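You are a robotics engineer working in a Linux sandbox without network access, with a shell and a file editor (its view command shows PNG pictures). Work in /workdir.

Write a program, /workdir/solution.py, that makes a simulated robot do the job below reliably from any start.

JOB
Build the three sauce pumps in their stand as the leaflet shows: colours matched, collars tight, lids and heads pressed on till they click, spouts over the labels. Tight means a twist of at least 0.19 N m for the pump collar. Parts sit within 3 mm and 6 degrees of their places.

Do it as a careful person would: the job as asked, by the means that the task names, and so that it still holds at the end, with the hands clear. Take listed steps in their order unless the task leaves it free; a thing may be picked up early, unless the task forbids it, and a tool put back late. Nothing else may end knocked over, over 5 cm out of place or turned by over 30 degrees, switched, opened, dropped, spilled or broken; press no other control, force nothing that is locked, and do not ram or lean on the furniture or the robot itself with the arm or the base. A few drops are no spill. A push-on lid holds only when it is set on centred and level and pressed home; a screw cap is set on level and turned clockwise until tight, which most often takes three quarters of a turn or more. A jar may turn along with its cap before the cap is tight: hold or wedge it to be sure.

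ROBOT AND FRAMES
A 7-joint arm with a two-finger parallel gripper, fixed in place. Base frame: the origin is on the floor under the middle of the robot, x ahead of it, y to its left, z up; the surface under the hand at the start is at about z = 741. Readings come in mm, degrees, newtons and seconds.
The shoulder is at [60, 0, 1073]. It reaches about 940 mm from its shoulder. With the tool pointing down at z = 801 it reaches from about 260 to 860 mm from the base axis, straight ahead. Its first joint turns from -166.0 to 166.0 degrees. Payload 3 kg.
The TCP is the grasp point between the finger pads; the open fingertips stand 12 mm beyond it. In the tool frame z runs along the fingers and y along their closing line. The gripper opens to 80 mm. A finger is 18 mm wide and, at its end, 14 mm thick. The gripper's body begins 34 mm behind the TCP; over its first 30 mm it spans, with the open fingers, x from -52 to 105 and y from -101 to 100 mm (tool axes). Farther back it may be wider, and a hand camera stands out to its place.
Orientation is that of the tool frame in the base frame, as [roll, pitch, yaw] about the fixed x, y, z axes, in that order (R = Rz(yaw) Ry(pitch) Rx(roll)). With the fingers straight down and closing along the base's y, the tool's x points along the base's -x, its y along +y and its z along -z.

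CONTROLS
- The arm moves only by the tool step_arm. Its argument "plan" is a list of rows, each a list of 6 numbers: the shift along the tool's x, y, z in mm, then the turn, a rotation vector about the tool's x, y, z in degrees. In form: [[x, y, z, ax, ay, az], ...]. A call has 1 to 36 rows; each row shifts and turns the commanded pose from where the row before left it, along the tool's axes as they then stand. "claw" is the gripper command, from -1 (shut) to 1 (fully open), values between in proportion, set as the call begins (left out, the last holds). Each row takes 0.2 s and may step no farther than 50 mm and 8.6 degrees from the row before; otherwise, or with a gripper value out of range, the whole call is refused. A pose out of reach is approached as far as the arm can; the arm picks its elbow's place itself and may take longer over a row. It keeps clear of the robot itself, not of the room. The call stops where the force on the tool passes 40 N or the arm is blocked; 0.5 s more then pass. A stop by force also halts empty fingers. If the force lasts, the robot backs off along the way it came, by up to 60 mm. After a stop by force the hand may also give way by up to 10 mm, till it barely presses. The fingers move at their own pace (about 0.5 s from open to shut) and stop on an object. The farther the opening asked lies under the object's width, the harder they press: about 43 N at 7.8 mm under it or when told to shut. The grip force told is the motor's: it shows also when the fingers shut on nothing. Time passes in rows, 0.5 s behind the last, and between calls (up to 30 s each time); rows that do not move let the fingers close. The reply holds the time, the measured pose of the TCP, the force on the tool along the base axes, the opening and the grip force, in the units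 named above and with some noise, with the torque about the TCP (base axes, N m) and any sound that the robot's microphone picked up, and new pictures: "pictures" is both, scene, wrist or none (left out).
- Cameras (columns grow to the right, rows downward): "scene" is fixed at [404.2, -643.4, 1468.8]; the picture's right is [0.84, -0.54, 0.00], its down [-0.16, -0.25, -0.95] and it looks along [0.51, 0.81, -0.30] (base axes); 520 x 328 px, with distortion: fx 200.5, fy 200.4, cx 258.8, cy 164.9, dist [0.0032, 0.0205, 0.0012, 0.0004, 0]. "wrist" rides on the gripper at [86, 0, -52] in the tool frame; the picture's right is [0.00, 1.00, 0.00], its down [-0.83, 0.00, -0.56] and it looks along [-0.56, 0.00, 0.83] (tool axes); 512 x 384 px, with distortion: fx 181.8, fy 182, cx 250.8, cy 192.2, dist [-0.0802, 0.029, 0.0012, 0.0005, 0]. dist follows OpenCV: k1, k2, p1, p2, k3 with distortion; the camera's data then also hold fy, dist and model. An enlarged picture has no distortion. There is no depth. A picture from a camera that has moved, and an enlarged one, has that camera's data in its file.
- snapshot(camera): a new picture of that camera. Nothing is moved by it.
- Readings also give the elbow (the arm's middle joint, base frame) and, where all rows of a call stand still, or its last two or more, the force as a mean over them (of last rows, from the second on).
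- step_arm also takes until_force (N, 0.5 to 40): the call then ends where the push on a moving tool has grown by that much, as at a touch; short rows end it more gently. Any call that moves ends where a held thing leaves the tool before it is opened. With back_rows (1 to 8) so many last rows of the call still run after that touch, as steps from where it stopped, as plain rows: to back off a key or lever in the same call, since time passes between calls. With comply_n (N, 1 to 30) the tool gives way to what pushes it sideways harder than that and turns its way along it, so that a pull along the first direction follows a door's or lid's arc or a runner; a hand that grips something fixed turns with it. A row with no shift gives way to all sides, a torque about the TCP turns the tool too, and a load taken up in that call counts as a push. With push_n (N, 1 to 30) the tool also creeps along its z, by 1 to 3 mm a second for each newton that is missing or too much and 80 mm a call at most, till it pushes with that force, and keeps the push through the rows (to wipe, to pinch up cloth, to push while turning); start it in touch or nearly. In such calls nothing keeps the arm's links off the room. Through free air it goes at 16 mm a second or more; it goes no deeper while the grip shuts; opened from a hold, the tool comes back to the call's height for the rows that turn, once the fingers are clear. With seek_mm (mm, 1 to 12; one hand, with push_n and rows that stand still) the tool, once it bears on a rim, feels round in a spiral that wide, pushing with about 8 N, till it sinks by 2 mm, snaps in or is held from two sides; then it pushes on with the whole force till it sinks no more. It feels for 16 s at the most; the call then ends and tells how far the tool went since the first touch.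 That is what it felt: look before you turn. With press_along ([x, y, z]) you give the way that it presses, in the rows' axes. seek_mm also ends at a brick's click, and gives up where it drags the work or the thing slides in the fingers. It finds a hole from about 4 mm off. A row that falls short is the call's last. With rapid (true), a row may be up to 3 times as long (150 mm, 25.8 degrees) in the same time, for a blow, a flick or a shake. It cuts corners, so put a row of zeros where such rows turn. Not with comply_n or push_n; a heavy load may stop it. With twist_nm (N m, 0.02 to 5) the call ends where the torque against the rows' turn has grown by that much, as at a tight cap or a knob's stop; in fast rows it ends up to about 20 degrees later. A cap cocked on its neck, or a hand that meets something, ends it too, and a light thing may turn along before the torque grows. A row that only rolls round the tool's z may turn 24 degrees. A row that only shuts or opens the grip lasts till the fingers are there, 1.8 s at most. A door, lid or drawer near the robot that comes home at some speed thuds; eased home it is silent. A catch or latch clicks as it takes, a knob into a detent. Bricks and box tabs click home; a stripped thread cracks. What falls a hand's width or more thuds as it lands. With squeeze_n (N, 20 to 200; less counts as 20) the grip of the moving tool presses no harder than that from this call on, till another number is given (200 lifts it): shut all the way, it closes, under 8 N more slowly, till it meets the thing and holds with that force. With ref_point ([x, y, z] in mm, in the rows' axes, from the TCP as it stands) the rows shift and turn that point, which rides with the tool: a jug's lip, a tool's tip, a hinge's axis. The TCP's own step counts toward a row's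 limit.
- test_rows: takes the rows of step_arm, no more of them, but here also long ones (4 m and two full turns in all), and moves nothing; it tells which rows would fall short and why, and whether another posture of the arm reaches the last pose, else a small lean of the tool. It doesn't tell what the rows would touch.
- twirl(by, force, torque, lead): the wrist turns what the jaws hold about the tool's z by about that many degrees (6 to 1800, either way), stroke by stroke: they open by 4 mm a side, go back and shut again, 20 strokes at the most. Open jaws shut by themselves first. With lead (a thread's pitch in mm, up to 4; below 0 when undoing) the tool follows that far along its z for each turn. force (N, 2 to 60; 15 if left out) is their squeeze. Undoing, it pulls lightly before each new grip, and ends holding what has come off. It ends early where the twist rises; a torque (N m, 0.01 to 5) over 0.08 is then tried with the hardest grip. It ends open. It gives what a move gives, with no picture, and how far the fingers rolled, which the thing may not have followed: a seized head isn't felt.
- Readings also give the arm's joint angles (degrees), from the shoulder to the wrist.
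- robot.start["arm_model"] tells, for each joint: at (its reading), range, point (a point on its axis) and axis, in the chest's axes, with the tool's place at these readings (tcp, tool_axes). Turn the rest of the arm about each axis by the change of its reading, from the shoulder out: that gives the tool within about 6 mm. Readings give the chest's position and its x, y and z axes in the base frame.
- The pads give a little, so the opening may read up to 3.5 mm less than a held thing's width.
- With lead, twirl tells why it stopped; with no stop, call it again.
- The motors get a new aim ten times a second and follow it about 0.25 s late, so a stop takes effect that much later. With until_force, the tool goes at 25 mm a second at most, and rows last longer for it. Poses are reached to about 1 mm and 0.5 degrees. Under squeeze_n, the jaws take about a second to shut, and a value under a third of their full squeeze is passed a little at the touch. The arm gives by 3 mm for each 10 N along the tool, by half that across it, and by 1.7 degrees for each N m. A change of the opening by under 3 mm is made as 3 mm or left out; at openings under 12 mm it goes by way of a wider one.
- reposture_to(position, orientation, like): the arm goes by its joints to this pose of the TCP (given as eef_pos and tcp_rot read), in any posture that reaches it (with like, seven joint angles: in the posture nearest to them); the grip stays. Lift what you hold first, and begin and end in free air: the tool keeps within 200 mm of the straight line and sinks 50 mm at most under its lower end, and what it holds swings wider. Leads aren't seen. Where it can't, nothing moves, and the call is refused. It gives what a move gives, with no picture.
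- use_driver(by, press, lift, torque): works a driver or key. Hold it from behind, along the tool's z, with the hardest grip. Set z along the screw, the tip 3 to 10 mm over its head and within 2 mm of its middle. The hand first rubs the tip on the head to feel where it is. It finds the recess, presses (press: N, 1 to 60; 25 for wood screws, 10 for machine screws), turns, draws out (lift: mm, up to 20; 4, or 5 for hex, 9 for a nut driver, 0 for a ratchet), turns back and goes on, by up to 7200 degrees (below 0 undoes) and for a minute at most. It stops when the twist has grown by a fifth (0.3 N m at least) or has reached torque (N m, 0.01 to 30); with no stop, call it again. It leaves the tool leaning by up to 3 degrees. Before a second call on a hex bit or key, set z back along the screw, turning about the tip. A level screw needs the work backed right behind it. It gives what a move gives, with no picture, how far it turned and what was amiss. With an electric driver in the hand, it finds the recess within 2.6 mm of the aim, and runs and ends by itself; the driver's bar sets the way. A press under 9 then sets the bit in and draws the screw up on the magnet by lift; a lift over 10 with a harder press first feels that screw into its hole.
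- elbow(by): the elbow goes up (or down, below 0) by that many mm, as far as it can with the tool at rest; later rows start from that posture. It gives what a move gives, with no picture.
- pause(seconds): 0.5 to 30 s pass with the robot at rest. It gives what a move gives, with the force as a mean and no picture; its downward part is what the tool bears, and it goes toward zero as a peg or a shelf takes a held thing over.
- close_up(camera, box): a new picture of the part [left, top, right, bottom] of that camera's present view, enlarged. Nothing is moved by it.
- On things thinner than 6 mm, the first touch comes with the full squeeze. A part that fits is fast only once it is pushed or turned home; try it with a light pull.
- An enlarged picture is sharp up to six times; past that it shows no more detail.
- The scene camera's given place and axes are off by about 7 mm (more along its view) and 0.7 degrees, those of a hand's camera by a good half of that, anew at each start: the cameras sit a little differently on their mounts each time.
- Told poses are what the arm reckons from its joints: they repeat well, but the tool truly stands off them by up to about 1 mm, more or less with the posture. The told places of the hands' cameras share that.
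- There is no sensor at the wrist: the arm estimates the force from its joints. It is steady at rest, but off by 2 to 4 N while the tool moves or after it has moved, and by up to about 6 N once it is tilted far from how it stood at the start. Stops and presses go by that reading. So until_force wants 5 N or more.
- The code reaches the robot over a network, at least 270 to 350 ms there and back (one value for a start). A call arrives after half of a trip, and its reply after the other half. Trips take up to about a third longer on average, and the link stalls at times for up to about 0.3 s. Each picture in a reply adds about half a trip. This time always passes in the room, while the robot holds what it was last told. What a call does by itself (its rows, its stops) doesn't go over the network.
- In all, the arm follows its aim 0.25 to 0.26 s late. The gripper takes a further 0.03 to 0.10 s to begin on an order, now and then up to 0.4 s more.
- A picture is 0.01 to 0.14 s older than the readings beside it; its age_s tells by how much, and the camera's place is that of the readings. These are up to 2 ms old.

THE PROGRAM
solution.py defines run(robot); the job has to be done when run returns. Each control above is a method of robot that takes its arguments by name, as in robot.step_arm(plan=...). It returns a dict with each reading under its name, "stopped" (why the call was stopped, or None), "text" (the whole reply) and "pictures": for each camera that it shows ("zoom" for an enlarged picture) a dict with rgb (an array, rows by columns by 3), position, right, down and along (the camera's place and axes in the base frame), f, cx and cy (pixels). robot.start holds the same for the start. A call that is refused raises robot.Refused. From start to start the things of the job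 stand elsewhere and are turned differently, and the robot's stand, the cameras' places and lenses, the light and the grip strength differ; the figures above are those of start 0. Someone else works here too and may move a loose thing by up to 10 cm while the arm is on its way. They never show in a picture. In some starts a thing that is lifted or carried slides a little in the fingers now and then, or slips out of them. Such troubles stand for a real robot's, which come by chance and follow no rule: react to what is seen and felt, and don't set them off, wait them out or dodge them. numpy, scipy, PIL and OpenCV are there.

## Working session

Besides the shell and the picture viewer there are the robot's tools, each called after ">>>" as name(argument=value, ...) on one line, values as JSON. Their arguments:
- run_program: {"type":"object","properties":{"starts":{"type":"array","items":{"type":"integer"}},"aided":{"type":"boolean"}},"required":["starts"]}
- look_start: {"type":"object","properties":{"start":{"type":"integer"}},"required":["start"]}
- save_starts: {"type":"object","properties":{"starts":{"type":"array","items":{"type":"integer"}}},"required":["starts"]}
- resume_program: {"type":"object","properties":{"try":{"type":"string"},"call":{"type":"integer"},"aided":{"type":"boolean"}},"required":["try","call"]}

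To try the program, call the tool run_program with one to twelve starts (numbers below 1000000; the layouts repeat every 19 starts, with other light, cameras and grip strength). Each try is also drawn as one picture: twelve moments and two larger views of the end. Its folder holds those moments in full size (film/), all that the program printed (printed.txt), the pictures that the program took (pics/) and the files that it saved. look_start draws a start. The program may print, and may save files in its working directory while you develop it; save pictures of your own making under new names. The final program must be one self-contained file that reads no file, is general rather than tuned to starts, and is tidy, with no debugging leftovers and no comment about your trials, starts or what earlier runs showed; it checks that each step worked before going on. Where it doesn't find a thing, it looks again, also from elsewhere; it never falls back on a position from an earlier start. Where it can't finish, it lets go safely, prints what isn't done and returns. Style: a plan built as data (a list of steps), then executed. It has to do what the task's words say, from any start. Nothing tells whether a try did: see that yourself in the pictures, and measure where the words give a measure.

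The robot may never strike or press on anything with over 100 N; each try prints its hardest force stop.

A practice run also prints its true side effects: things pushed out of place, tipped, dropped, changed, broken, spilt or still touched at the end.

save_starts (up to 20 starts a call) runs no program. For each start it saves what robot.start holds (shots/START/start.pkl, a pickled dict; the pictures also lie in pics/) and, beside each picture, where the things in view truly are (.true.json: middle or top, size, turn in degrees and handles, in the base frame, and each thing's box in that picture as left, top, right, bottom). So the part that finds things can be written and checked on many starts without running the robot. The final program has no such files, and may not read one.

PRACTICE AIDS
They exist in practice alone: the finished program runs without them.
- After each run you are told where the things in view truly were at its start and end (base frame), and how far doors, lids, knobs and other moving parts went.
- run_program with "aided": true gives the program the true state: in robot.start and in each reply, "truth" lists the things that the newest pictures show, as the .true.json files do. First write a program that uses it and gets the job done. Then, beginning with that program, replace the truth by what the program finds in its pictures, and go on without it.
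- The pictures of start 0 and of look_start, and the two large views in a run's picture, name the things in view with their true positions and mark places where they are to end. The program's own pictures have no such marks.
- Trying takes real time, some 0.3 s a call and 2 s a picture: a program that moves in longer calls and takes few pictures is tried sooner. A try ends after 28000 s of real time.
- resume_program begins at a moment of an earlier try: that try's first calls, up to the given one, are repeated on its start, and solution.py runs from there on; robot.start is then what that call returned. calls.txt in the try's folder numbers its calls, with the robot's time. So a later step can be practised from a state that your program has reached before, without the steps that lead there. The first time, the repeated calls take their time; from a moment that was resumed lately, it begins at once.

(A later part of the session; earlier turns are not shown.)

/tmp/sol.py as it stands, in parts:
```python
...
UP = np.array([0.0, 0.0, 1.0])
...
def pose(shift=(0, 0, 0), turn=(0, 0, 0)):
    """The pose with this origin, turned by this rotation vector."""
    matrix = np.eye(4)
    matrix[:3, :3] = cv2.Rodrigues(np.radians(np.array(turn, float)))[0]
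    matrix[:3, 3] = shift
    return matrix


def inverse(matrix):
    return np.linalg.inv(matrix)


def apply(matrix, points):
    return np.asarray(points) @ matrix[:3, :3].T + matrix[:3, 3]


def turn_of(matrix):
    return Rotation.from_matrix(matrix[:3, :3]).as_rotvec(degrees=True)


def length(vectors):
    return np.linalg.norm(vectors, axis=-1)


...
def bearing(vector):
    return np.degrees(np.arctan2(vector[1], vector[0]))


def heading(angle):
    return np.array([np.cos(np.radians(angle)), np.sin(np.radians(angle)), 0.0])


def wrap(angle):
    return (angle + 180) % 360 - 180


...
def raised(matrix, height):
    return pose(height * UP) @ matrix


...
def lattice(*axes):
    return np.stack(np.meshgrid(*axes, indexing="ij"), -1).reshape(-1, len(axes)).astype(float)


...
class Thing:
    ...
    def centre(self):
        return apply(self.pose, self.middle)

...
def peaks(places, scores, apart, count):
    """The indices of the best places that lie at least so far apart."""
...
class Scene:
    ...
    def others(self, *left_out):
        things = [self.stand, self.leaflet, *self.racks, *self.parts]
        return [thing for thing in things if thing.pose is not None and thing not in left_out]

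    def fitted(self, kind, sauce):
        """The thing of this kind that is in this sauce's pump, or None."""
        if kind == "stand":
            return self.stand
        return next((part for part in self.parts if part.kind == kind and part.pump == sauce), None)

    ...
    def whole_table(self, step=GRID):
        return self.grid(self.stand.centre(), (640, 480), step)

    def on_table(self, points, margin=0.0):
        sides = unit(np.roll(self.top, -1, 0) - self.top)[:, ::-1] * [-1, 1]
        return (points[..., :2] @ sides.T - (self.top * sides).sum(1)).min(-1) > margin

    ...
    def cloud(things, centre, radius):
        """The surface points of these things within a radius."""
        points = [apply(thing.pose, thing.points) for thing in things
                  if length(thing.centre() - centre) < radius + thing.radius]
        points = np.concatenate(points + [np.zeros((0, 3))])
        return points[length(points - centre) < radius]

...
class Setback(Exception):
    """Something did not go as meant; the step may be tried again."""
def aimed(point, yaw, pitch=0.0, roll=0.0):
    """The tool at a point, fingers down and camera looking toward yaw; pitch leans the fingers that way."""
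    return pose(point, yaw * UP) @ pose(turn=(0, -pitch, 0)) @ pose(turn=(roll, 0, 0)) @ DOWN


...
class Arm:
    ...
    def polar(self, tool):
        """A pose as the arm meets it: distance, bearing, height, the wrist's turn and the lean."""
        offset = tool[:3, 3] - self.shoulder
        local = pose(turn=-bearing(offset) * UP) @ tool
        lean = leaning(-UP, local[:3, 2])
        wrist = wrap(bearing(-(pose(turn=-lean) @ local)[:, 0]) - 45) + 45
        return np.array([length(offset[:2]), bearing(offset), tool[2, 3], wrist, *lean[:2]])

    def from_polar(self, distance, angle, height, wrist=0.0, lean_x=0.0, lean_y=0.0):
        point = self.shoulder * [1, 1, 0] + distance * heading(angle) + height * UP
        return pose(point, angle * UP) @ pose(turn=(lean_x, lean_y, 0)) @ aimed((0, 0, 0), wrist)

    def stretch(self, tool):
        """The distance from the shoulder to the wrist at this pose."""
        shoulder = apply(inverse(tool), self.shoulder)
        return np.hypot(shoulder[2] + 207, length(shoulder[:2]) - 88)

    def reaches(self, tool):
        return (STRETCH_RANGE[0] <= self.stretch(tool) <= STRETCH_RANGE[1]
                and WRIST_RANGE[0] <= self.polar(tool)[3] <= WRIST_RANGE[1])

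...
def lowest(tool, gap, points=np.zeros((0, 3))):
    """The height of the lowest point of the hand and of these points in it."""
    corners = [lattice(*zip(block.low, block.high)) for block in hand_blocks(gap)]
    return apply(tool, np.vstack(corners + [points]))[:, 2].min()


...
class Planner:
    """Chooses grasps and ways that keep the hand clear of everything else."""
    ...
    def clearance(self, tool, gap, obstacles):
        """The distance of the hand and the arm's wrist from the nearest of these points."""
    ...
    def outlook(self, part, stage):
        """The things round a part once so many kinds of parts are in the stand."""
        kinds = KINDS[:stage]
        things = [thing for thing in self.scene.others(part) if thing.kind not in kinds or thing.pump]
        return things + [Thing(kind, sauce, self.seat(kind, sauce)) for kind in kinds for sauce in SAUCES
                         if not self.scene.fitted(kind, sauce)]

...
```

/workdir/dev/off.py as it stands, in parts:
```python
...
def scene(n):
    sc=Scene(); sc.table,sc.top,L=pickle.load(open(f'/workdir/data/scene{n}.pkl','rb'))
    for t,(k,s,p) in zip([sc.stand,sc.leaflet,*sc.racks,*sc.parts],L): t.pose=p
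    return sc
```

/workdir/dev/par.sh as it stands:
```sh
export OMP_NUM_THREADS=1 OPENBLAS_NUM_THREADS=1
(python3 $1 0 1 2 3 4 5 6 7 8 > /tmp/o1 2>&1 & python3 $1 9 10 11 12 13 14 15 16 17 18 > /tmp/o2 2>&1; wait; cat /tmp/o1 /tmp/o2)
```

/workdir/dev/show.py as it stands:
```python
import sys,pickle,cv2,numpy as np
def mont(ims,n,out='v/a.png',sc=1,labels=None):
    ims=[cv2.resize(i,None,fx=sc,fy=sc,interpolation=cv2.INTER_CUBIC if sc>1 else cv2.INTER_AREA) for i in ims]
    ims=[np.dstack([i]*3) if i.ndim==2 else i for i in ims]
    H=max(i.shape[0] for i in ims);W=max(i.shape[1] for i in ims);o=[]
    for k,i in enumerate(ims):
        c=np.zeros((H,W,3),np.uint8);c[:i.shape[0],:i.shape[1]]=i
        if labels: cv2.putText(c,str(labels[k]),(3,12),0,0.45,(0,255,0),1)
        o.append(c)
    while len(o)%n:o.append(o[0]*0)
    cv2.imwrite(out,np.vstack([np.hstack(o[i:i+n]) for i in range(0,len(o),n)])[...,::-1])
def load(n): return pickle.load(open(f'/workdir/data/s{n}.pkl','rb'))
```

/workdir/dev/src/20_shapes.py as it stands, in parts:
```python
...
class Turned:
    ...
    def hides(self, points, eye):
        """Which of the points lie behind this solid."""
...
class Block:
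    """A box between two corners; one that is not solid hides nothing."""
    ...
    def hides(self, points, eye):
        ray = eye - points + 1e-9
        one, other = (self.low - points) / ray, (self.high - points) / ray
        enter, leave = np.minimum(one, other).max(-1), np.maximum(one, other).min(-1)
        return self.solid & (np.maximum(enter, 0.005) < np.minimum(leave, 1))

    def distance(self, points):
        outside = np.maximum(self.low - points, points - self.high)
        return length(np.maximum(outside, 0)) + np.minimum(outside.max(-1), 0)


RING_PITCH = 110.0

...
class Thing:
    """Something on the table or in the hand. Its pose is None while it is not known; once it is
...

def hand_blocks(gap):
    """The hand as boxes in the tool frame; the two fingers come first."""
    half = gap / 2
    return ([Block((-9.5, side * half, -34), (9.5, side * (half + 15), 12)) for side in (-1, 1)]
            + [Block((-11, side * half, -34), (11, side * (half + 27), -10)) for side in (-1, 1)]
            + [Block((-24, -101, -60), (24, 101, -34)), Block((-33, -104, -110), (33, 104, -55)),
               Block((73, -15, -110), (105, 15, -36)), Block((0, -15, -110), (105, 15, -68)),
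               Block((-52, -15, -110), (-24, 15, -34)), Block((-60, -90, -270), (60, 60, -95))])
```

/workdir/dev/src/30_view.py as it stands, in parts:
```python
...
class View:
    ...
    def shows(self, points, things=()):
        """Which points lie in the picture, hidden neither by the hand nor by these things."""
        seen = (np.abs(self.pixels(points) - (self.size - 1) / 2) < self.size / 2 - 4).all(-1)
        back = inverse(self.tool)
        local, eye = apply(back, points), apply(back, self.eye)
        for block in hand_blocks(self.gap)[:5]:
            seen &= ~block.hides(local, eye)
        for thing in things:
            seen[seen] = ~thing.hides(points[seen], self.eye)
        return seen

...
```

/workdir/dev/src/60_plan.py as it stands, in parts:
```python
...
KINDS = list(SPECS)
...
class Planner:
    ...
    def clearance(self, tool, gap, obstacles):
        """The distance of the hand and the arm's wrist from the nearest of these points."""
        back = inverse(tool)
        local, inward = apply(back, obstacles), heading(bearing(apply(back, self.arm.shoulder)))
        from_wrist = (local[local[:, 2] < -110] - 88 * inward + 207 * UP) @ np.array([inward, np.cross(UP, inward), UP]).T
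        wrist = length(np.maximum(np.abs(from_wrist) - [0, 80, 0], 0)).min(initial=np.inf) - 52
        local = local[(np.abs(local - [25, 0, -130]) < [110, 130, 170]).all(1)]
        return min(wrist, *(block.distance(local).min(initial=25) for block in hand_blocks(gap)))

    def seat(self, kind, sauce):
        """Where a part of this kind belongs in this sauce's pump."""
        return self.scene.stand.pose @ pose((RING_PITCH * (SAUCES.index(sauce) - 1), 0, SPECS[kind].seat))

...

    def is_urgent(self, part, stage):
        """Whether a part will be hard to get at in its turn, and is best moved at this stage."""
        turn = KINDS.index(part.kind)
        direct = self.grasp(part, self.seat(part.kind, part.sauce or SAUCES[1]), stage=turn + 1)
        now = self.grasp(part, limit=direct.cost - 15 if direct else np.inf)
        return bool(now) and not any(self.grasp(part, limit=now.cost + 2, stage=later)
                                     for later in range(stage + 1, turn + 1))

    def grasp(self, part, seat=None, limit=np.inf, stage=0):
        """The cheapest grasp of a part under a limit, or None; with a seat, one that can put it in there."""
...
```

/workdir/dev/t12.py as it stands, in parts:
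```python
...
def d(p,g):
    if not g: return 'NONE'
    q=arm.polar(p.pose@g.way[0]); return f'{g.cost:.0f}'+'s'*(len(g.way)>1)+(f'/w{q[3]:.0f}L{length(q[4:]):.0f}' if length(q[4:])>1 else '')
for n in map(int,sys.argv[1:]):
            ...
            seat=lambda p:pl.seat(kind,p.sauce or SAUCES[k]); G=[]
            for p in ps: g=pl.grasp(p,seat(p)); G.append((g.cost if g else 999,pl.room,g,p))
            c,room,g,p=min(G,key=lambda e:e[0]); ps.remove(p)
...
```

View /workdir/v/a.png

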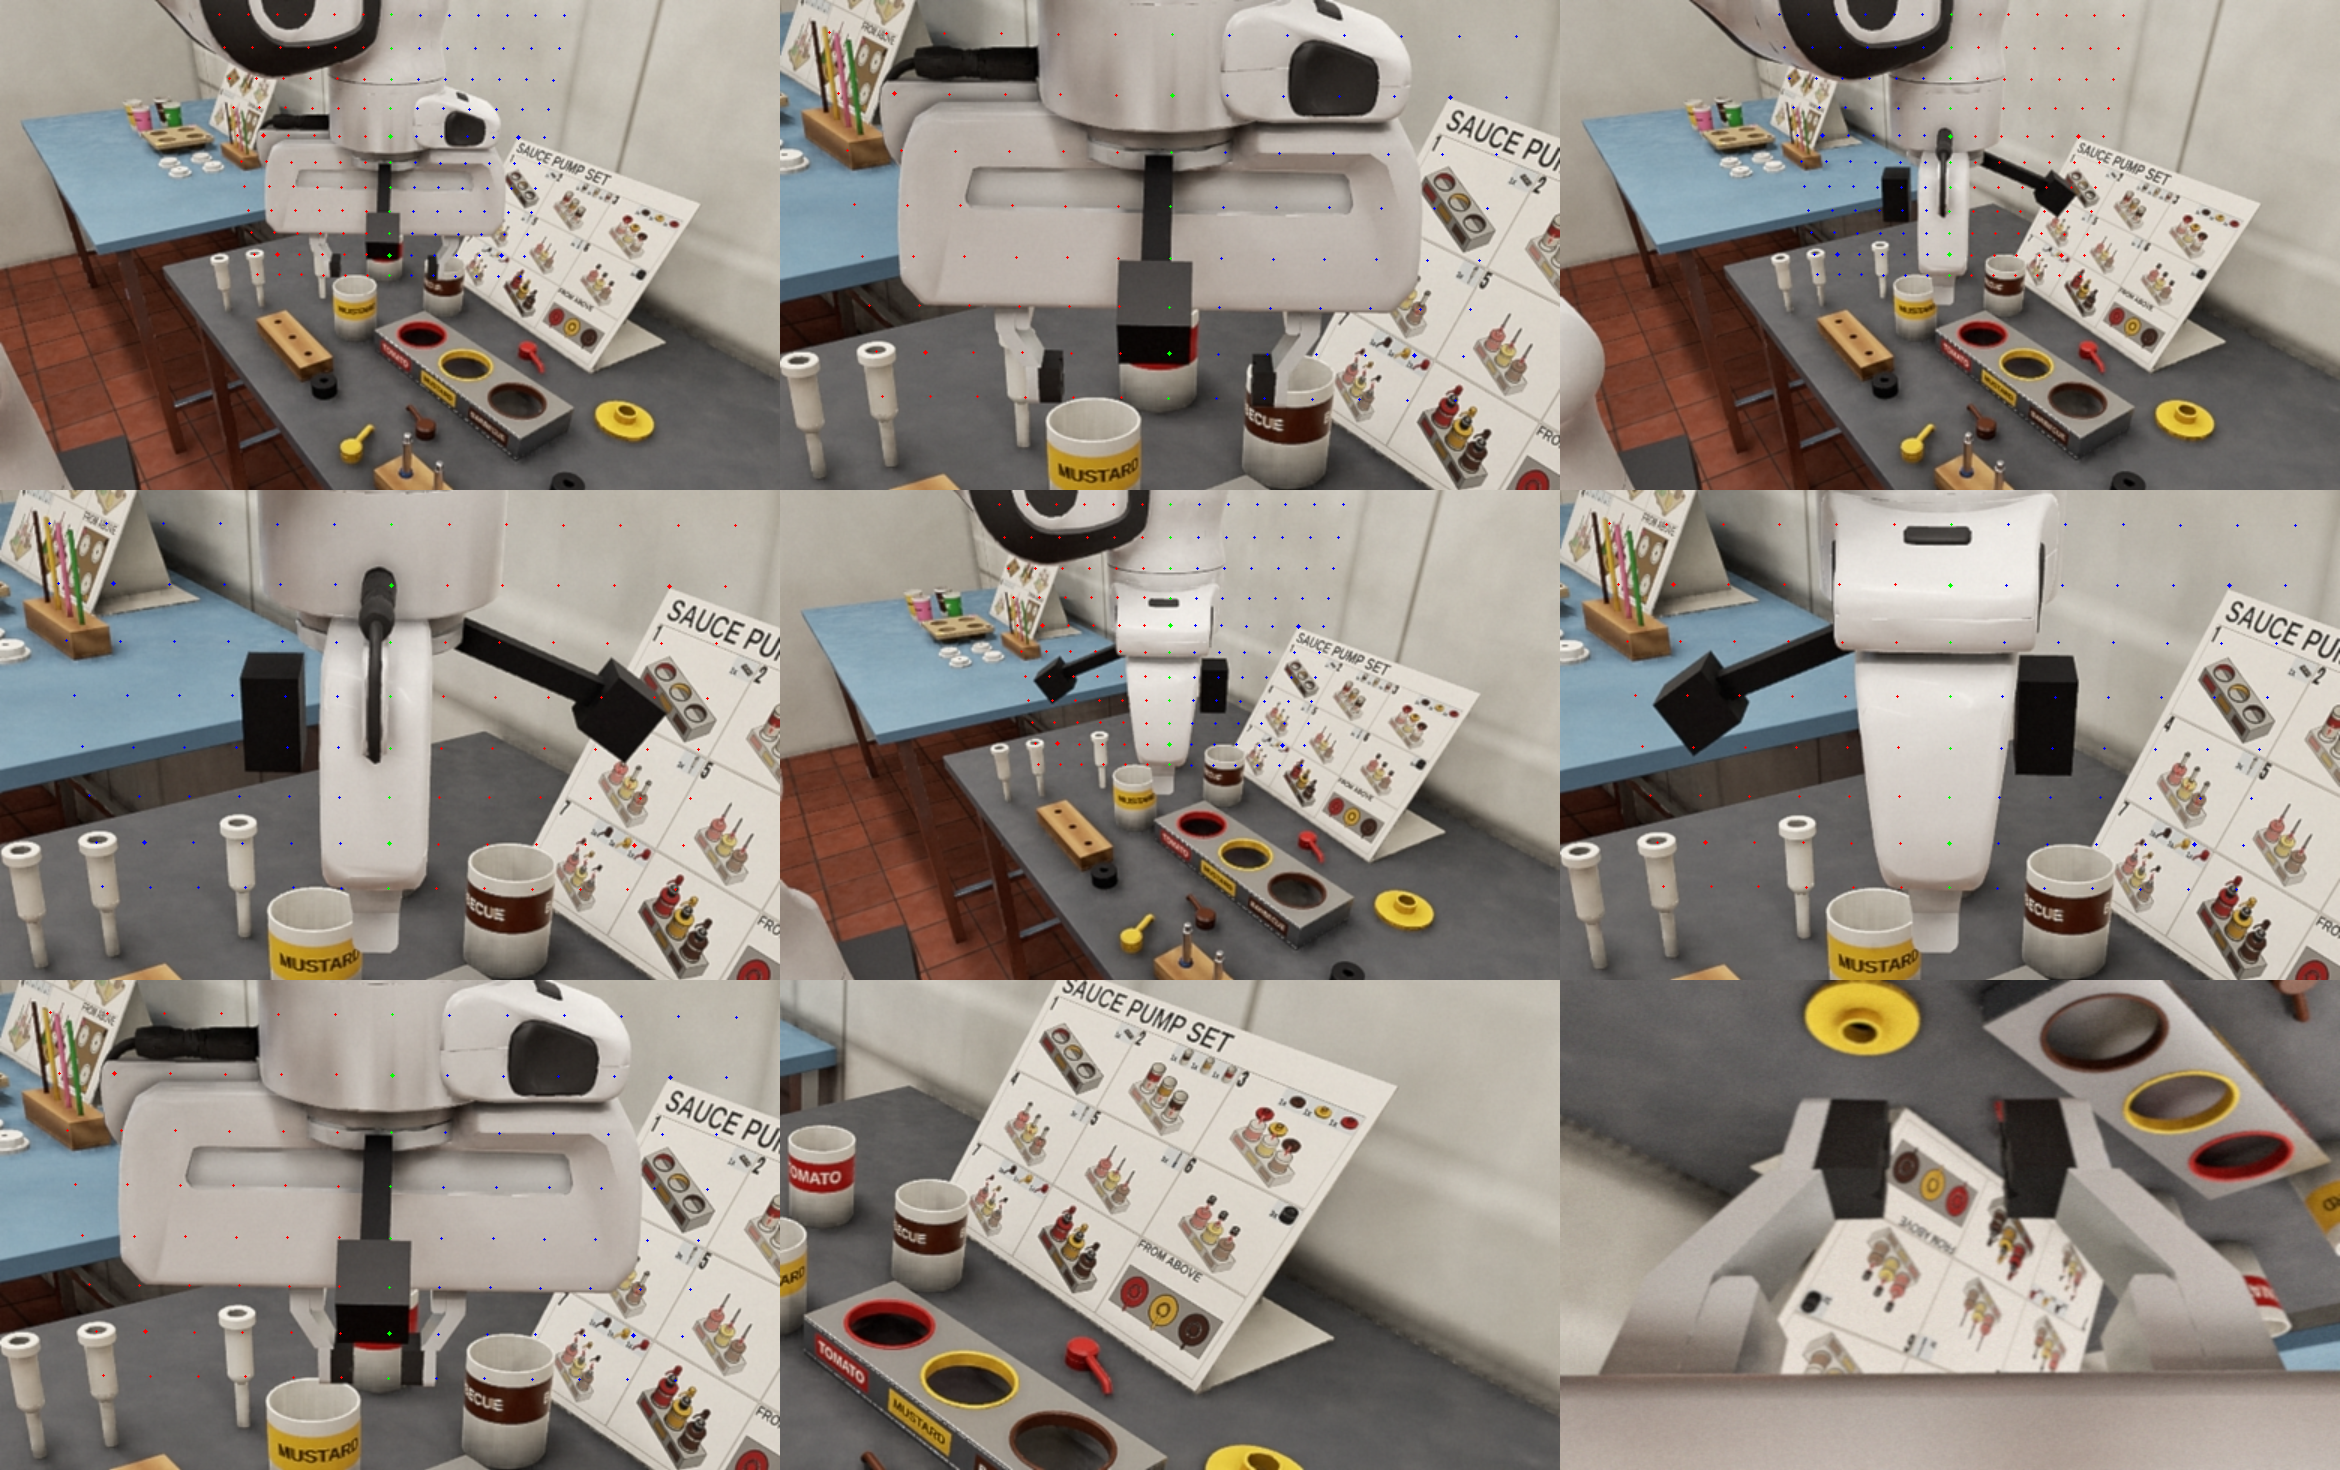

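```bash
cd /workdir; python3 - <<'E'
p='dev/src/60_plan.py'; s=open(p).read()
old=s[s.index("        from_wrist = "):s.index("        local = local[(np.abs(local - [25")]
s=s.replace(old,'''        from_wrist = local[local[:, 2] < -120] - 88 * inward + 207 * UP
        wrist = np.maximum(np.hypot(from_wrist @ inward, from_wrist[:, 2]) - 52,
                           np.abs(from_wrist @ np.cross(UP, inward) - 36) - 94).min(initial=25)
''')
s=s.replace('''    def is_urgent(self''','''    def gain_by_waiting(self, part, sauce):
        """How much easier a part is to grip once the others of its kind are in the stand."""
        now, last = (self.grasp(part, self.seat(part.kind, sauce), stage=stage)
                     for stage in (0, KINDS.index(part.kind) + 1))
        return (now.cost if now else 300) - (last.cost if last else 200)

    def is_urgent(self''')
open(p,'w').write(s)
p='dev/t12.py'; s=open(p).read()
s=s.replace("for p in ps: g=pl.grasp(p,seat(p)); G.append((g.cost if g else 999,pl.room,g,p))","for p in ps: w=pl.gain_by_waiting(p,p.sauce or SAUCES[k]); g=pl.grasp(p,seat(p)); G.append((w,pl.room,g,p))")
open(p,'w').write(s)
E
sh dev/par.sh dev/t12.py
```

```text
0 |j 0 12/w-59L6 0 |l 0 0 0 |b 0 0 0 |p 0 0 0 |c 0 2 0 |h 21/w20L6r10 0 2 34s
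1 |j 19/w-80L12 0 0 |l 0 0 0 |b 0 0 0 |p 0 1 0 |c 0 1 2 |h 2 5 NONE>78s/w120L42[ 110. -205.] 31s
2 |j 0 0 0 |l 1 0 0 |b 0 0 0 |p 0 0 0 |c 0 0 0 |h 4 0 0 8s
3 |j 0 1 0 |l 0 1 0 |b 0 0 0 |p 1 1 0 |c 0 0 0 |h 0 18s 1 10s
4 |j 0 0 12/w-59L6 |l 6 0 0 |b 0 0 0 |p 0 1 0 |c 4 7 10r10 |h 5 29/w160L12 0 52s
5 |j 0 0 13/w-80L6 |l 2 0 0 (collar:30/w190L18r15[310.  -5.]) |b 0 0 0 |p 0 0 0 |c 0 17/w0L6 23r5 |h 19/w-10L12 0 1 47s
6 |j 0 0 1 |l 0 0 0 |b 17/w0L12 0 0 |p 1 1 0 |c 6 8r11 8r12 |h 19r7 2 0 41s
7 |j 0 0 0 |l 6 17/w0L12 0 |b 0 1 0 |p 0 0 0 |c 14r10 0 0 |h 35s/w20L6r9 1 1 64s
8 |j 0 0 0 |l 0 0 0 |b 17/w0L12 0 0 |p 0 1 0 |c 10 0 10r10 |h 36s/w-20L6r9 2 0 85s
9 |j 0 1 0 |l 1 2 17/w0L12 |b 0 0 0 |p 0 0 0 |c 36/w20L30 14r10 0 |h 29r4 2 12r11 40s
10 |j 37/w-69L30 0 12/w48L6 |l 0 0 0 |b 0 0 0 |p 4 12/w30L6 11/w0L6 |c 10r10 2 1 |h 19/w0L12 6 0 24s
11 |j 0 12/w-59L6 0 |l 0 0 0 |b 0 0 0 |p 0 0 0 |c 14r10 4 0 |h 34s/w0L6r9 1 2 48s
12 |j 0 0 0 |l 2 17/w0L12 0 |b 0 0 11/w0L6 |p 0 0 0 |c 8r11 0 0 |h 30r4 41sr4 1 97s
13 |j 0 0 1 |l 0 1 0 |b 0 1 0 |p 0 0 0 |c 0 4 0 |h 12s 1 0 11s
14 |j 0 0 0 |l 0 0 0 |b 0 0 11/w-0L6 |p 0 0 0 |c 6 5 5 |h 19/w-10L12 21sr11 1 26s
15 |j 0 37/w-69L30 1 |l 0 4 11/w0L6 |b 0 0 0 |p 0 0 0 |c 0 0 10r10 |h 2 3 NONE>NONE 13s
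16 |j 0 0 19/w-80L12 |l 0 0 0 |b 0 11/w-0L6 0 (collar:19/w140L6r13[310.  -5.]) |p 0 0 0 |c 0 7 10r10 |h 1 0 1 18s
17 |j 1 0 18/w59L12 |l 0 0 0 |b 0 0 0 |p 1 1 0 |c 0 2 12r10 |h 9r11 1 2 39s
18 |j 13/w-80L6 0 0 |l 0 0 11/w0L6 |b 0 0 0 |p 0 0 0 |c 1 0 1 |h 33s/w0L6r10 32sr6 2 53s
```

```bash
cd /workdir; cat > dev/t15.py <<'E'
from off import *
class FA(Arm):
    def __init__(s): s.shoulder=np.array([60.,0,1073]); s.gap=50; s.aim=s.tool=s.from_polar(500,40,950)
for a in sys.argv[1:]:
    n,s=a.split(':'); sc=scene(int(n)); arm=FA(); pl=Planner(arm,sc)
    h=[p for p in sc.parts if p.kind=='head' and p.sauce[0]==s][0]; away=bearing(h.pose[:3,3]-arm.shoulder); H=[]
    for w,p,r in itertools.product(range(-100,191,5),range(-48,49,6),range(-18,19,6)):
        t=aimed(apply(h.pose,15*UP),away+w,p,r); t=raised(t,max(0,sc.table+2-lowest(t,44))); sp=abs(wrap(bearing(-h.pose[:,1])-away-w))
        if t[2,3]<sc.table+24 and arm.reaches(t): H.append(('comb' if 38<sp<142 else 'body',w,p,r,t,44))
    for al,f,p,r in itertools.product((30,42,52),(0,180),range(-48,49,6),range(-30,31,6)):
        t=aimed(apply(h.pose,(0,-al,15)),bearing(h.pose[:,1])+f,p,r); t=raised(t,max(0,sc.table+2-lowest(t,18)))
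        if t[2,3]<sc.table+23 and arm.reaches(t): H.append((f'spout',round(arm.polar(t)[3]),p,(r,al),t,18))
    for stage in (0,1,3,5):
        ob=sc.cloud(pl.outlook(h,stage),h.centre(),360); R=[(pl.clearance(e[4],e[5],ob),*e[:4],round(e[4][2,3]-sc.table)) for e in H]
        for k in ('body','comb','spout'):
            print(a,stage,[(round(e[0]),*e[1:]) for e in sorted([e for e in R if e[1]==k],key=lambda e:-min(e[0],15)+abs(e[3])/10)[:3]])
E
export OMP_NUM_THREADS=1; (python3 dev/t15.py 15:b 12:m > /tmp/o1 & python3 dev/t15.py 1:b 18:t >/tmp/o2; wait; cat /tmp/o1 /tmp/o2)
```

```text
15:b 0 [(-5, 'body', -30, 24, 12, 24), (-5, 'body', 150, -24, -12, 24), (-5, 'body', 170, -30, -6, 20)]
15:b 0 [(2, 'comb', 45, 24, -12, 24), (-1, 'comb', 10, 24, -12, 24), (-1, 'comb', 190, -24, 12, 24)]
15:b 0 [(-6, 'spout', -39, 6, (18, 30), 22), (-6, 'spout', 141, -6, (-18, 30), 22), (-7, 'spout', -38, 12, (18, 30), 22)]
15:b 1 [(17, 'body', 170, -24, -12, 24), (14, 'body', 165, -24, -12, 24), (13, 'body', 160, -24, -12, 24)]
15:b 1 [(6, 'comb', 190, -30, -12, 24), (3, 'comb', 190, -30, -6, 20), (3, 'comb', 185, -30, -6, 20)]
15:b 1 [(13, 'spout', 136, -30, (12, 52), 21), (5, 'spout', -42, 24, (-6, 52), 19), (5, 'spout', 138, -24, (6, 52), 19)]
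15:b 3 [(18, 'body', 170, -30, 12, 24), (14, 'body', 160, -36, 12, 23), (13, 'body', 165, -36, 12, 23)]
15:b 3 [(5, 'comb', 190, -24, 12, 24), (4, 'comb', 180, -30, 12, 24), (2, 'comb', 185, -30, 12, 24)]
15:b 3 [(18, 'spout', 132, -42, (18, 52), 22), (13, 'spout', 136, -30, (12, 52), 21), (12, 'spout', 132, -48, (18, 42), 22)]
15:b 5 [(14, 'body', 160, -36, 12, 23), (13, 'body', 170, -30, 12, 24), (12, 'body', 165, -36, 12, 23)]
15:b 5 [(2, 'comb', 190, -24, 12, 24), (0, 'comb', 180, -30, 12, 24), (-1, 'comb', 10, 24, -12, 24)]
15:b 5 [(18, 'spout', 132, -42, (18, 52), 22), (13, 'spout', 136, -30, (12, 52), 21), (12, 'spout', 132, -48, (18, 42), 22)]
12:m 0 [(15, 'body', 155, 0, 6, 18), (18, 'body', 155, 0, 12, 21), (16, 'body', 160, 0, 6, 18)]
12:m 0 [(16, 'comb', 170, 0, 12, 21), (18, 'comb', 175, 0, 12, 21), (17, 'comb', 180, 0, 12, 21)]
12:m 0 [(13, 'spout', -49, 18, (-12, 30), 21), (13, 'spout', 131, -18, (12, 30), 21), (11, 'spout', 130, -24, (12, 30), 21)]
12:m 1 [(18, 'body', 155, 0, 12, 21), (18, 'body', 160, 0, 12, 21), (19, 'body', 165, 0, 12, 21)]
12:m 1 [(18, 'comb', 170, 0, 12, 21), (18, 'comb', 175, 0, 12, 21), (17, 'comb', 180, 0, 12, 21)]
12:m 1 [(12, 'spout', 131, -18, (12, 30), 21), (10, 'spout', 133, -12, (6, 42), 18), (10, 'spout', -47, 12, (-6, 42), 18)]
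12:m 3 [(15, 'body', 160, 0, 12, 21), (18, 'body', 165, 0, 12, 21), (15, 'body', 155, 0, 12, 21)]
12:m 3 [(18, 'comb', 170, 0, 12, 21), (18, 'comb', 175, 0, 12, 21), (17, 'comb', 180, 0, 12, 21)]
12:m 3 [(10, 'spout', 133, -12, (6, 42), 18), (9, 'spout', 132, -12, (6, 30), 18), (7, 'spout', 131, -18, (12, 30), 21)]
12:m 5 [(15, 'body', 160, 0, 12, 21), (18, 'body', 165, 0, 12, 21), (15, 'body', 155, 0, 12, 21)]
12:m 5 [(16, 'comb', 170, 0, 12, 21), (15, 'comb', 190, 0, -12, 21), (14, 'comb', 170, 0, 6, 18)]
12:m 5 [(10, 'spout', 133, -12, (6, 42), 18), (5, 'spout', -47, 12, (-6, 42), 18), (5, 'spout', 132, -12, (6, 30), 18)]
1:b 0 [(-12, 'body', -95, -36, 12, 23), (-12, 'body', -100, -42, 12, 23), (-13, 'body', -100, -36, 12, 23)]
1:b 0 [(-13, 'comb', 145, -6, -12, 22), (-14, 'comb', 150, -6, -12, 22), (-14, 'comb', 175, -12, -6, 19)]
1:b 0 [(-3, 'spout', -99, -12, (12, 42), 20), (-2, 'spout', -101, -24, (12, 30), 21), (-4, 'spout', -100, -12, (18, 42), 22)]
1:b 1 [(-13, 'body', 95, -36, -12, 23), (-12, 'body', 100, -48, -12, 22), (-12, 'body', 105, -48, -12, 22)]
1:b 1 [(-13, 'comb', 145, -6, -12, 22), (-14, 'comb', 150, -6, -12, 22), (-14, 'comb', 175, -12, -6, 19)]
1:b 1 [(-7, 'spout', 82, 6, (-12, 42), 20), (-7, 'spout', -98, -6, (12, 42), 20), (-8, 'spout', -99, -6, (18, 42), 22)]
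1:b 3 [(16, 'body', -85, 18, 12, 23), (16, 'body', 95, -18, -12, 23), (15, 'body', -90, 18, 12, 23)]
1:b 3 [(20, 'comb', 0, 12, -12, 23), (23, 'comb', 5, 12, -12, 23), (23, 'comb', 10, 12, -12, 23)]
1:b 3 [(17, 'spout', -97, 12, (18, 30), 22), (16, 'spout', -96, 18, (18, 30), 23), (12, 'spout', -98, 6, (18, 30), 22)]
1:b 5 [(16, 'body', -85, 18, 12, 23), (16, 'body', 95, -18, -12, 23), (15, 'body', -90, 18, 12, 23)]
1:b 5 [(20, 'comb', 0, 12, -12, 23), (23, 'comb', 5, 12, -12, 23), (23, 'comb', 10, 12, -12, 23)]
1:b 5 [(17, 'spout', -97, 12, (18, 30), 22), (16, 'spout', -96, 18, (18, 30), 23), (12, 'spout', -98, 6, (18, 30), 22)]
18:t 0 [(15, 'body', 35, -6, -12, 22), (12, 'body', 40, -6, -12, 22), (11, 'body', 35, -12, -12, 23)]
18:t 0 [(18, 'comb', -35, -6, 6, 19), (19, 'comb', -30, -6, 6, 19), (19, 'comb', -30, -6, 12, 22)]
18:t 0 [(-1, 'spout', 73, 0, (0, 52), 15), (-1, 'spout', 73, 6, (0, 52), 15), (-1, 'spout', 73, 12, (0, 52), 16)]
18:t 1 [(15, 'body', 35, -6, -12, 22), (12, 'body', 40, -6, -12, 22), (11, 'body', 35, -12, -12, 23)]
18:t 1 [(18, 'comb', -35, -6, 6, 19), (19, 'comb', -30, -6, 6, 19), (19, 'comb', -30, -6, 12, 22)]
18:t 1 [(-1, 'spout', 73, 0, (0, 52), 15), (-1, 'spout', 73, 6, (0, 52), 15), (-1, 'spout', 73, 12, (0, 52), 16)]
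18:t 3 [(15, 'body', 35, -6, -12, 22), (12, 'body', 40, -6, -12, 22), (11, 'body', 35, -12, -12, 23)]
18:t 3 [(18, 'comb', -35, -6, 6, 19), (19, 'comb', -30, -6, 6, 19), (18, 'comb', -30, -6, 12, 22)]
18:t 3 [(-4, 'spout', 71, 0, (0, 30), 15), (-4, 'spout', 72, 0, (0, 42), 15), (-4, 'spout', 73, 0, (0, 52), 15)]
18:t 5 [(11, 'body', 35, -6, -12, 22), (11, 'body', 35, -12, -12, 23), (7, 'body', 35, 0, -6, 18)]
18:t 5 [(18, 'comb', -35, -6, 6, 19), (19, 'comb', -30, -6, 6, 19), (18, 'comb', -30, -6, 12, 22)]
18:t 5 [(-4, 'spout', 71, 0, (0, 30), 15), (-4, 'spout', 72, 0, (0, 42), 15), (-4, 'spout', 73, 0, (0, 52), 15)]
```

```bash
cd /workdir; cat > dev/src/60_plan.py <<'E'
# ---------------------------------------------------------------- finding room

# For each kind of part: its width at the grip, the fingers' opening round it and the grip's height
# above its foot; above the table, the height of its foot when it is in and of the mouth that it enters;
# how far above that mouth it is held for a look; how far above its seat it may stop; what it goes onto.
Spec = namedtuple("Spec", "width opening grip seat mouth hover slack onto")
SPECS = {
    "jar": Spec(2, 28, 82, 6, 47, 25, 4, "stand"),
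    "lid": Spec(32, 48, 23.5, 95, 101, 28, 3.7, "jar"),
    "barrel": Spec(32, 48, 111, 16, 120, 18, 12, "lid"),
    "plunger": Spec(12, 28, 75, 72.5, 129, 18, 6, "barrel"),
    "collar": Spec(42, 56, 21, 108, 165.5, 36, 10, "plunger"),
    "head": Spec(30, 44, 15, 155, 165.5, 26, 9, "plunger"),
}
KINDS = list(SPECS)

# A grasp's way lists the tool's poses in the part's frame; one that costs under EASY is upright and roomy.
Grasp = namedtuple("Grasp", "cost way")
EASY = 10.5
LEAST_ROOM = 4.0


def seat_turns(part):
    """The turns about its axis with which a part may sit in its seat."""
    return [pose(turn=angle * UP) for angle in range(0, 360, 360 if part.kind == "head" else 15)]


def lowest(tool, gap, points=np.zeros((0, 3))):
    """The height of the lowest point of the hand and of these points in it."""
    return min(tool[2, 3] + (hand_boxes(gap) * tool[2, :3]).min(1).sum(1).min(),
               apply(tool, points)[:, 2].min(initial=np.inf))


def spacing(part, at, obstacles):
    """The distance of a part in this pose from the nearest of these points."""
    return cKDTree(apply(at, part.points)).query(obstacles, distance_upper_bound=40)[0].min(initial=40)


def attitudes(pitches, rolls, roll_cost):
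    """Attitudes of the hand, as (cost, wrist, pitch, roll), the cheapest first."""
    return sorted((abs(wrist) / 40 + abs(pitch) + roll_cost * abs(roll) + 5 * bool(pitch or roll), wrist, pitch, roll)
                  for wrist, pitch, roll in itertools.product(range(-100, 191, 10), pitches, rolls))


def past_spout(head, tool, yaw):
    """Holds of a head with the tool so. A spout that is in a finger's way is first swept aside by it."""
    spout = wrap(bearing(-head.pose[:, 1]) - yaw)
    if not 37 < abs(spout) < 143:
        yield 6 * (abs(spout) > 162) + 2 * (20 < abs(spout) < 150), [tool], head.pose
        return
    for side, swept in ((1, 30), (-1, 150)):
        slope, slant = side / np.tan(np.radians(abs(spout))), np.sin(np.radians(abs(spout)))
        start = min(22 * slope, 37 * slope) - 4.2 / slant - 12.5
        way = [pose(side * shift * heading(yaw)) @ tool for shift in (start, 21, 0)]
        yield 12, way, head.pose @ pose(turn=(np.sign(spout) * swept - spout) * UP)


class Planner:
    """Chooses grasps and ways that keep the hand clear of everything else."""

    def __init__(self, arm, scene):
        self.arm, self.scene = arm, scene

    def ceiling(self, held=None):
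        """A height above everything that stands on the table."""
        tops = [apply(part.pose, part.points)[:, 2].max() for part in self.scene.others(held, self.scene.leaflet)]
        return max(self.scene.table + 120, *tops) + 14

    def clearance(self, tools, gap, obstacles):
        """The least distance of the hand and the arm's wrist from these points at these poses, up to 25."""
        room, boxes = 25.0, hand_boxes(gap)
        for tool in tools:
            back = inverse(tool)
            local, inward = apply(back, obstacles), heading(bearing(apply(back, self.arm.shoulder)))
            wrist = local[local[:, 2] < -130] - 88 * inward + 207 * UP
            wrist = np.maximum(np.hypot(wrist @ inward, wrist[:, 2]) - 52,
                               np.abs(wrist @ [-inward[1], inward[0], 0] - 36) - 94)
            local = local[(np.abs(local - [25, 0, -130]) < [110, 130, 170]).all(1)]
            room = min(wrist.min(initial=room), box_distance(boxes[:, 0], boxes[:, 1], local[:, None]).min(initial=room))
        return room

    def seat(self, kind, sauce):
        """Where a part of this kind belongs in this sauce's pump."""
        return self.scene.stand.pose @ pose((RING_PITCH * (SAUCES.index(sauce) - 1), 0, SPECS[kind].seat))

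    def holds(self, part):
        """Ways to take a part, cheapest first: (cost, extra cost, the tool's poses, the part's pose by then)."""
        spec, foot = SPECS[part.kind], part.pose[:3, 3]
        away = bearing(foot - self.arm.shoulder)
        if part.kind == "jar":
            for (cost, wrist, _, roll), side in itertools.product(attitudes([0], range(-42, 43, 6), 1), (-90, 90)):
                point = foot + 37 * heading(away + wrist + side) + spec.grip * UP
                yield cost, 0, [aimed(point, away + wrist, roll=roll)], part.pose
            return
        floor = foot[2] + {"lid": 11.5, "barrel": 99}.get(part.kind, 2)
        for cost, wrist, pitch, roll in attitudes(range(-42, 43, 6), range(-12, 13, 6), 1.7):
            tool = aimed(apply(part.pose, spec.grip * UP), away + wrist, pitch, roll)
            tips = apply(tool, lattice([-9, 9], [-spec.opening / 2 - 14, spec.opening / 2 + 14], [12]))
            tool = raised(tool, max(0, floor - tips[:, 2].min()))
            for hold in past_spout(part, tool, away + wrist) if part.kind == "head" else [(0, [tool], part.pose)]:
                yield cost, *hold

    def outlook(self, part, stage):
        """The things round a part once so many kinds of parts are in the stand."""
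        kinds = KINDS[:stage]
        things = [thing for thing in self.scene.others(part) if thing.kind not in kinds or thing.pump]
        return things + [Thing(kind, sauce, self.seat(kind, sauce)) for kind in kinds for sauce in SAUCES
                         if not self.scene.fitted(kind, sauce)]

    def grasp(self, part, seat=None, limit=np.inf, stage=0):
        """The cheapest grasp of a part under a limit, or None; with a seat, one that can put it in there."""
        obstacles = self.scene.cloud(self.outlook(part, stage), part.centre(), 360)
        opening, best = SPECS[part.kind].opening, None
        for cost, extra, way, end in self.holds(part):
            if cost >= limit:
                break
            if not self.arm.reaches(way[0]) or lowest(way[0], opening) < self.scene.table + 1:
                continue
            cost += extra + 0.3 * max(0, 225 - self.arm.stretch(way[0]))
            needed = max(LEAST_ROOM, 20 - np.sqrt(10 * max(0, limit - cost)))
            if cost >= limit or self.clearance(way, opening, obstacles[::19]) < needed:
                continue
            if seat is not None and not any(self.arm.reaches(raised(seat @ turn @ inverse(end) @ way[-1], 30))
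                                            for turn in seat_turns(part)):
                continue
            above = [raised(way[-1], 50), way[0] @ pose(-50 * UP), self.vantage(way[0])]
            room = self.clearance(way + above, opening, obstacles)
            if room >= needed and all(map(self.arm.reaches, way)) and (len(way) == 1 or spacing(part, end, obstacles) > 4):
                limit = cost + 0.1 * max(0, 20 - room) ** 2
                best = Grasp(limit, [inverse(part.pose) @ tool for tool in way])
                self.room = room  #DBG
        return best

    def gain_by_waiting(self, part, sauce):
        """How much easier a part is to grip once the others of its kind are in the stand."""
        now, last = (self.grasp(part, self.seat(part.kind, sauce), 60, stage) for stage in (0, KINDS.index(part.kind) + 1))
        return (now.cost if now else 300) - (last.cost if last else 200)

    def is_urgent(self, part, stage):
        """Whether a part will be hard to get at in its turn, and is best moved at this stage."""
        turn = KINDS.index(part.kind)
        direct = self.grasp(part, self.seat(part.kind, part.sauce or SAUCES[1]), 80, turn)
        now = self.grasp(part, limit=direct.cost - 15 if direct else 80)
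        return bool(now) and not any(self.grasp(part, None, now.cost + 2, later) for later in range(stage + 1, turn + 1))

    def free_spot(self, part, grip, seat):
        """An upright pose on the table where a part held like this can be put down and easily gripped anew."""
        scene, held = self.scene, part.pose
        places = scene.whole_table(25).reshape(-1, 3)
        distance = length((places - self.arm.shoulder)[:, :2])
        places = places[scene.on_table(places, 60) & (distance > 380) & (distance < 740)]
        room = cKDTree(scene.cloud(scene.others(part), scene.stand.centre(), 2000)[:, :2]).query(places[:, :2])[0]
        scores = (room > 50) * (np.minimum(room, 130) - 0.03 * length(places - scene.stand.centre()))
        for place in places[peaks(places, scores, 50, 20)]:
            obstacles = scene.cloud(scene.others(part), place, 360)
            spots = [pose(place, angle * UP) for angle in range(0, 360, 20)]
            for spot in sorted(spots, key=lambda spot: abs(self.arm.polar(spot @ inverse(grip))[3])):
                tools = [raised(spot @ inverse(grip), height) for height in (0, 60, 120)]
                if (all(map(self.arm.reaches, tools)) and spacing(part, spot, obstacles) > 15
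                        and self.clearance(tools, SPECS[part.kind].opening, obstacles) > 12):
                    part.pose = spot
                    easy = self.grasp(part, seat, EASY) and self.grasp(part, seat, EASY, len(KINDS))
                    part.pose = held
                    if easy:
                        return spot
        raise Setback(f"there is no room to put the {part} down")

    def vantage(self, tool):
        """The pose from which the hand comes in to this one, above everything."""
        rise = max(40.0, self.ceiling() - lowest(tool, 60))
        return tool @ pose(rise / min(tool[2, 2], -0.6) * UP)

    def delivery(self, part, grip, seat):
        """The turn of the seat that gives the hand most room there with the part held like this."""
        obstacles = self.scene.cloud([thing for thing in self.scene.others(part, self.scene.stand)
                                      if length((thing.pose - seat)[:2, 3]) > 15], seat[:3, 3], 400)
        spec, options = SPECS[part.kind], []
        for turn in seat_turns(part):
            tools = [raised(seat @ turn @ inverse(grip), height) for height in (0, spec.mouth + spec.hover - spec.seat)]
            if all(map(self.arm.reaches, tools)):
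                room, wrist = self.clearance(tools, spec.opening, obstacles), self.arm.polar(tools[0])[3]
                cost = 0.1 * max(0, 20 - room) ** 2 + abs(wrist) / 28 + abs(wrist - self.arm.polar(self.arm.aim)[3]) / 40
                options += [(cost, turn)] * bool(room > 2)
        if not options:
            raise Setback(f"the {part} is held so that it can't be brought to its seat")
        return min(options, key=lambda option: option[0])[1]

    def route(self, goal, held=None):
        """Poses that lead to the goal: straight up, round the base above everything, and straight down."""
        arm, ceiling = self.arm, self.ceiling(held)
        load = apply(inverse(arm.tool) @ held.pose, held.points[::3]) if held else np.zeros((0, 3))
        start, end = arm.polar(arm.aim), arm.polar(goal)
        board = self.scene.leaflet
        obstacles = np.zeros((0, 3)) if board.pose is None else apply(board.pose, board.points[::5])
        count = int(max(length((goal - arm.aim)[:3, 3]) / 42, abs((end - start)[[1, 3]].sum()) / 7.5,
                        length(turn_of(inverse(arm.aim) @ goal)) / 7.5)) + 1
        routes = []
        for inward in (0, 60, 120, 200):
            poses = []
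            for share in np.linspace(0, 1, count + 1 + inward // 30):
                place = start + share * (end - start)
                place[0] -= min(inward * abs(np.sin(np.pi * share)) ** 0.5, max(0, place[0] - 400))
                tool = arm.from_polar(*place)
                poses.append(raised(tool, max(0, ceiling - lowest(tool, arm.gap, load))))
            room = self.clearance(poses, arm.gap, obstacles)
            if held:
                room = min(room, *(spacing(held, tool @ inverse(arm.tool) @ held.pose, obstacles) for tool in poses))
            routes.append((room - inward / 100, poses + [goal]))
            if room > 20:
                break
        return max(routes, key=lambda entry: entry[0])[1]


E
python3 - <<'E'
p='dev/src/20_shapes.py'; s=open(p).read()
s=s[:s.index("def hand_blocks(gap):")]+'''def hand_boxes(gap):
    """The low and high corners of the hand's boxes in the tool frame; those that the camera sees come first."""
    half = gap / 2
    return np.sort([((-9.5, side * half, -34), (9.5, side * (half + 15), 12)) for side in (-1, 1)]
                   + [((-11, side * half, -34), (11, side * (half + 27), -10)) for side in (-1, 1)]
                   + [((-24, -101, -60), (24, 101, -34)), ((-33, -104, -110), (33, 104, -55)),
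                      ((73, -15, -110), (105, 15, -36)), ((0, -15, -110), (105, 15, -68)),
                      ((-52, -15, -110), (-24, 15, -34)), ((-60, -90, -270), (60, 60, -95))], axis=1)


def box_distance(low, high, points):
    outside = np.maximum(low - points, points - high)
    return length(np.maximum(outside, 0)) + np.minimum(outside.max(-1), 0)


'''
a=s.index("    def distance(self, points):"); b=s.index("RING_PITCH = ")
s=s[:a].rstrip()+"\n\n\n"+s[b:]
open(p,'w').write(s)
p='dev/src/30_view.py'; s=open(p).read()
s=s.replace('''        for block in hand_blocks(self.gap)[:5]:
            seen &= ~block.hides(local, eye)''','''        for low, high in hand_boxes(self.gap)[:5]:
            seen &= ~Block(low, high).hides(local, eye)''')
open(p,'w').write(s)
p='dev/t12.py'; s=open(p).read()
s=s.replace("+'s'*(len(g.way)>1)","+'s'*(len(g.way)>1)+('R%.0f'%abs(np.degrees(g.way[0][2,1])) if abs(g.way[0][2,1])>.06 and p.kind!='jar' else '')")
open(p,'w').write(s)
E
sh dev/par.sh dev/t12.py
```

```text
0 |j 0 12/w-59L6 0 |l 0 0 0 |b 0 0 0 |p 0 0 0 |c 0 2 0 |h 23/w20L6r9 0 2 5s
1 |j 19/w-80L12 0 0 |l 0 0 0 |b 0 0 0 |p 0 1 0 |c 0 1 2 |h 2 4 41R12/w100L12r9 10s
2 |j 0 0 0 |l 1 0 0 |b 0 0 0 |p 0 0 0 |c 0 0 0 |h 4 0 0 2s
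3 |j 0 1 0 |l 0 1 0 |b 0 0 0 |p 1 1 0 |c 0 0 0 |h 0 18s 1 3s
4 |j 0 0 12/w-59L6 |l 6 0 0 |b 0 0 0 |p 0 1 0 |c 4 7 10r10 |h 5 30/w160L12 0 12s
5 |j 0 0 13/w-80L6 |l 2 0 0 (collar:31/w190L18r15[310.  -5.]) |b 0 0 0 |p 0 0 0 |c 0 17/w0L6 23r5 |h 20/w-10L12 0 1 10s
6 |j 0 0 1 |l 0 0 0 |b 17/w0L12 0 0 |p 1 1 0 |c 6 8r11 8r12 |h 19r7 2 0 8s
7 |j 0 0 0 |l 6 17/w0L12 0 |b 0 1 0 |p 0 0 0 |c 14r10 0 0 |h 37s/w20L6r8 1 1 11s
8 |j 0 0 0 |l 0 0 0 |b 17/w0L12 0 0 |p 0 1 0 |c 10 0 10r10 |h 38s/w-20L6r8 2 0 13s
9 |j 0 1 0 |l 1 2 17/w0L12 |b 0 0 0 |p 0 0 0 |c 46/w190L30r12 14r10 0 |h 29r4 2 12r11 8s
10 |j 37/w-69L30 0 12/w48L6 |l 0 0 0 |b 0 0 0 |p 4 12/w30L6 11/w0L6 |c 10r10 2 1 |h 20/w0L12 6 0 6s
11 |j 0 12/w-59L6 0 |l 0 0 0 |b 0 0 0 |p 0 0 0 |c 14r10 4 0 |h 36s/w0L6r8 1 2 11s
12 (tomato head:19R6/w90L6r16[-590. -155.]) |j 0 0 0 |l 2 17/w0L12 0 |b 0 0 11/w0L6 |p 0 0R4 0 |c 8r11 0 0 |h 29R6/w140L6 0 1 8s
13 |j 0 0 1 |l 0 1 0 |b 0 1 0 |p 0 0 0 |c 0 4 0 |h 12s 1 0 4s
14 |j 0 0 0 |l 0 0 0 |b 0 0 11/w-0L6 |p 0 0 0 |c 6 5 5 |h 20/w-10L12 21sr11 1 7s
15 |j 0 37/w-69L30 1 (barbecue head:57R11/w173L27r17[ 460. -230.]) |l 0 4 11/w0L6 |b 0 0 0 |p 0 0 0 |c 0 0 10r10 |h 2 3 0 10s
16 |j 0 0 19/w-80L12 |l 0 0 0 |b 0 11/w-0L6 0 |p 0 0 0 |c 31R6/w140L6r9 7 10r10 |h 1 0 1 7s
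17 |j 1 0 18/w59L12 |l 0 0 0 |b 0 0 0 |p 1 1 0 |c 0 2 12r10 |h 9r11 1 2 4s
18 |j 13/w-80L6 0 0 |l 0 0 11/w0L6 |b 0 0 0 |p 0 0 0 |c 1 0 1 |h 35s/w0L6r9 32sr6 2 16s
```

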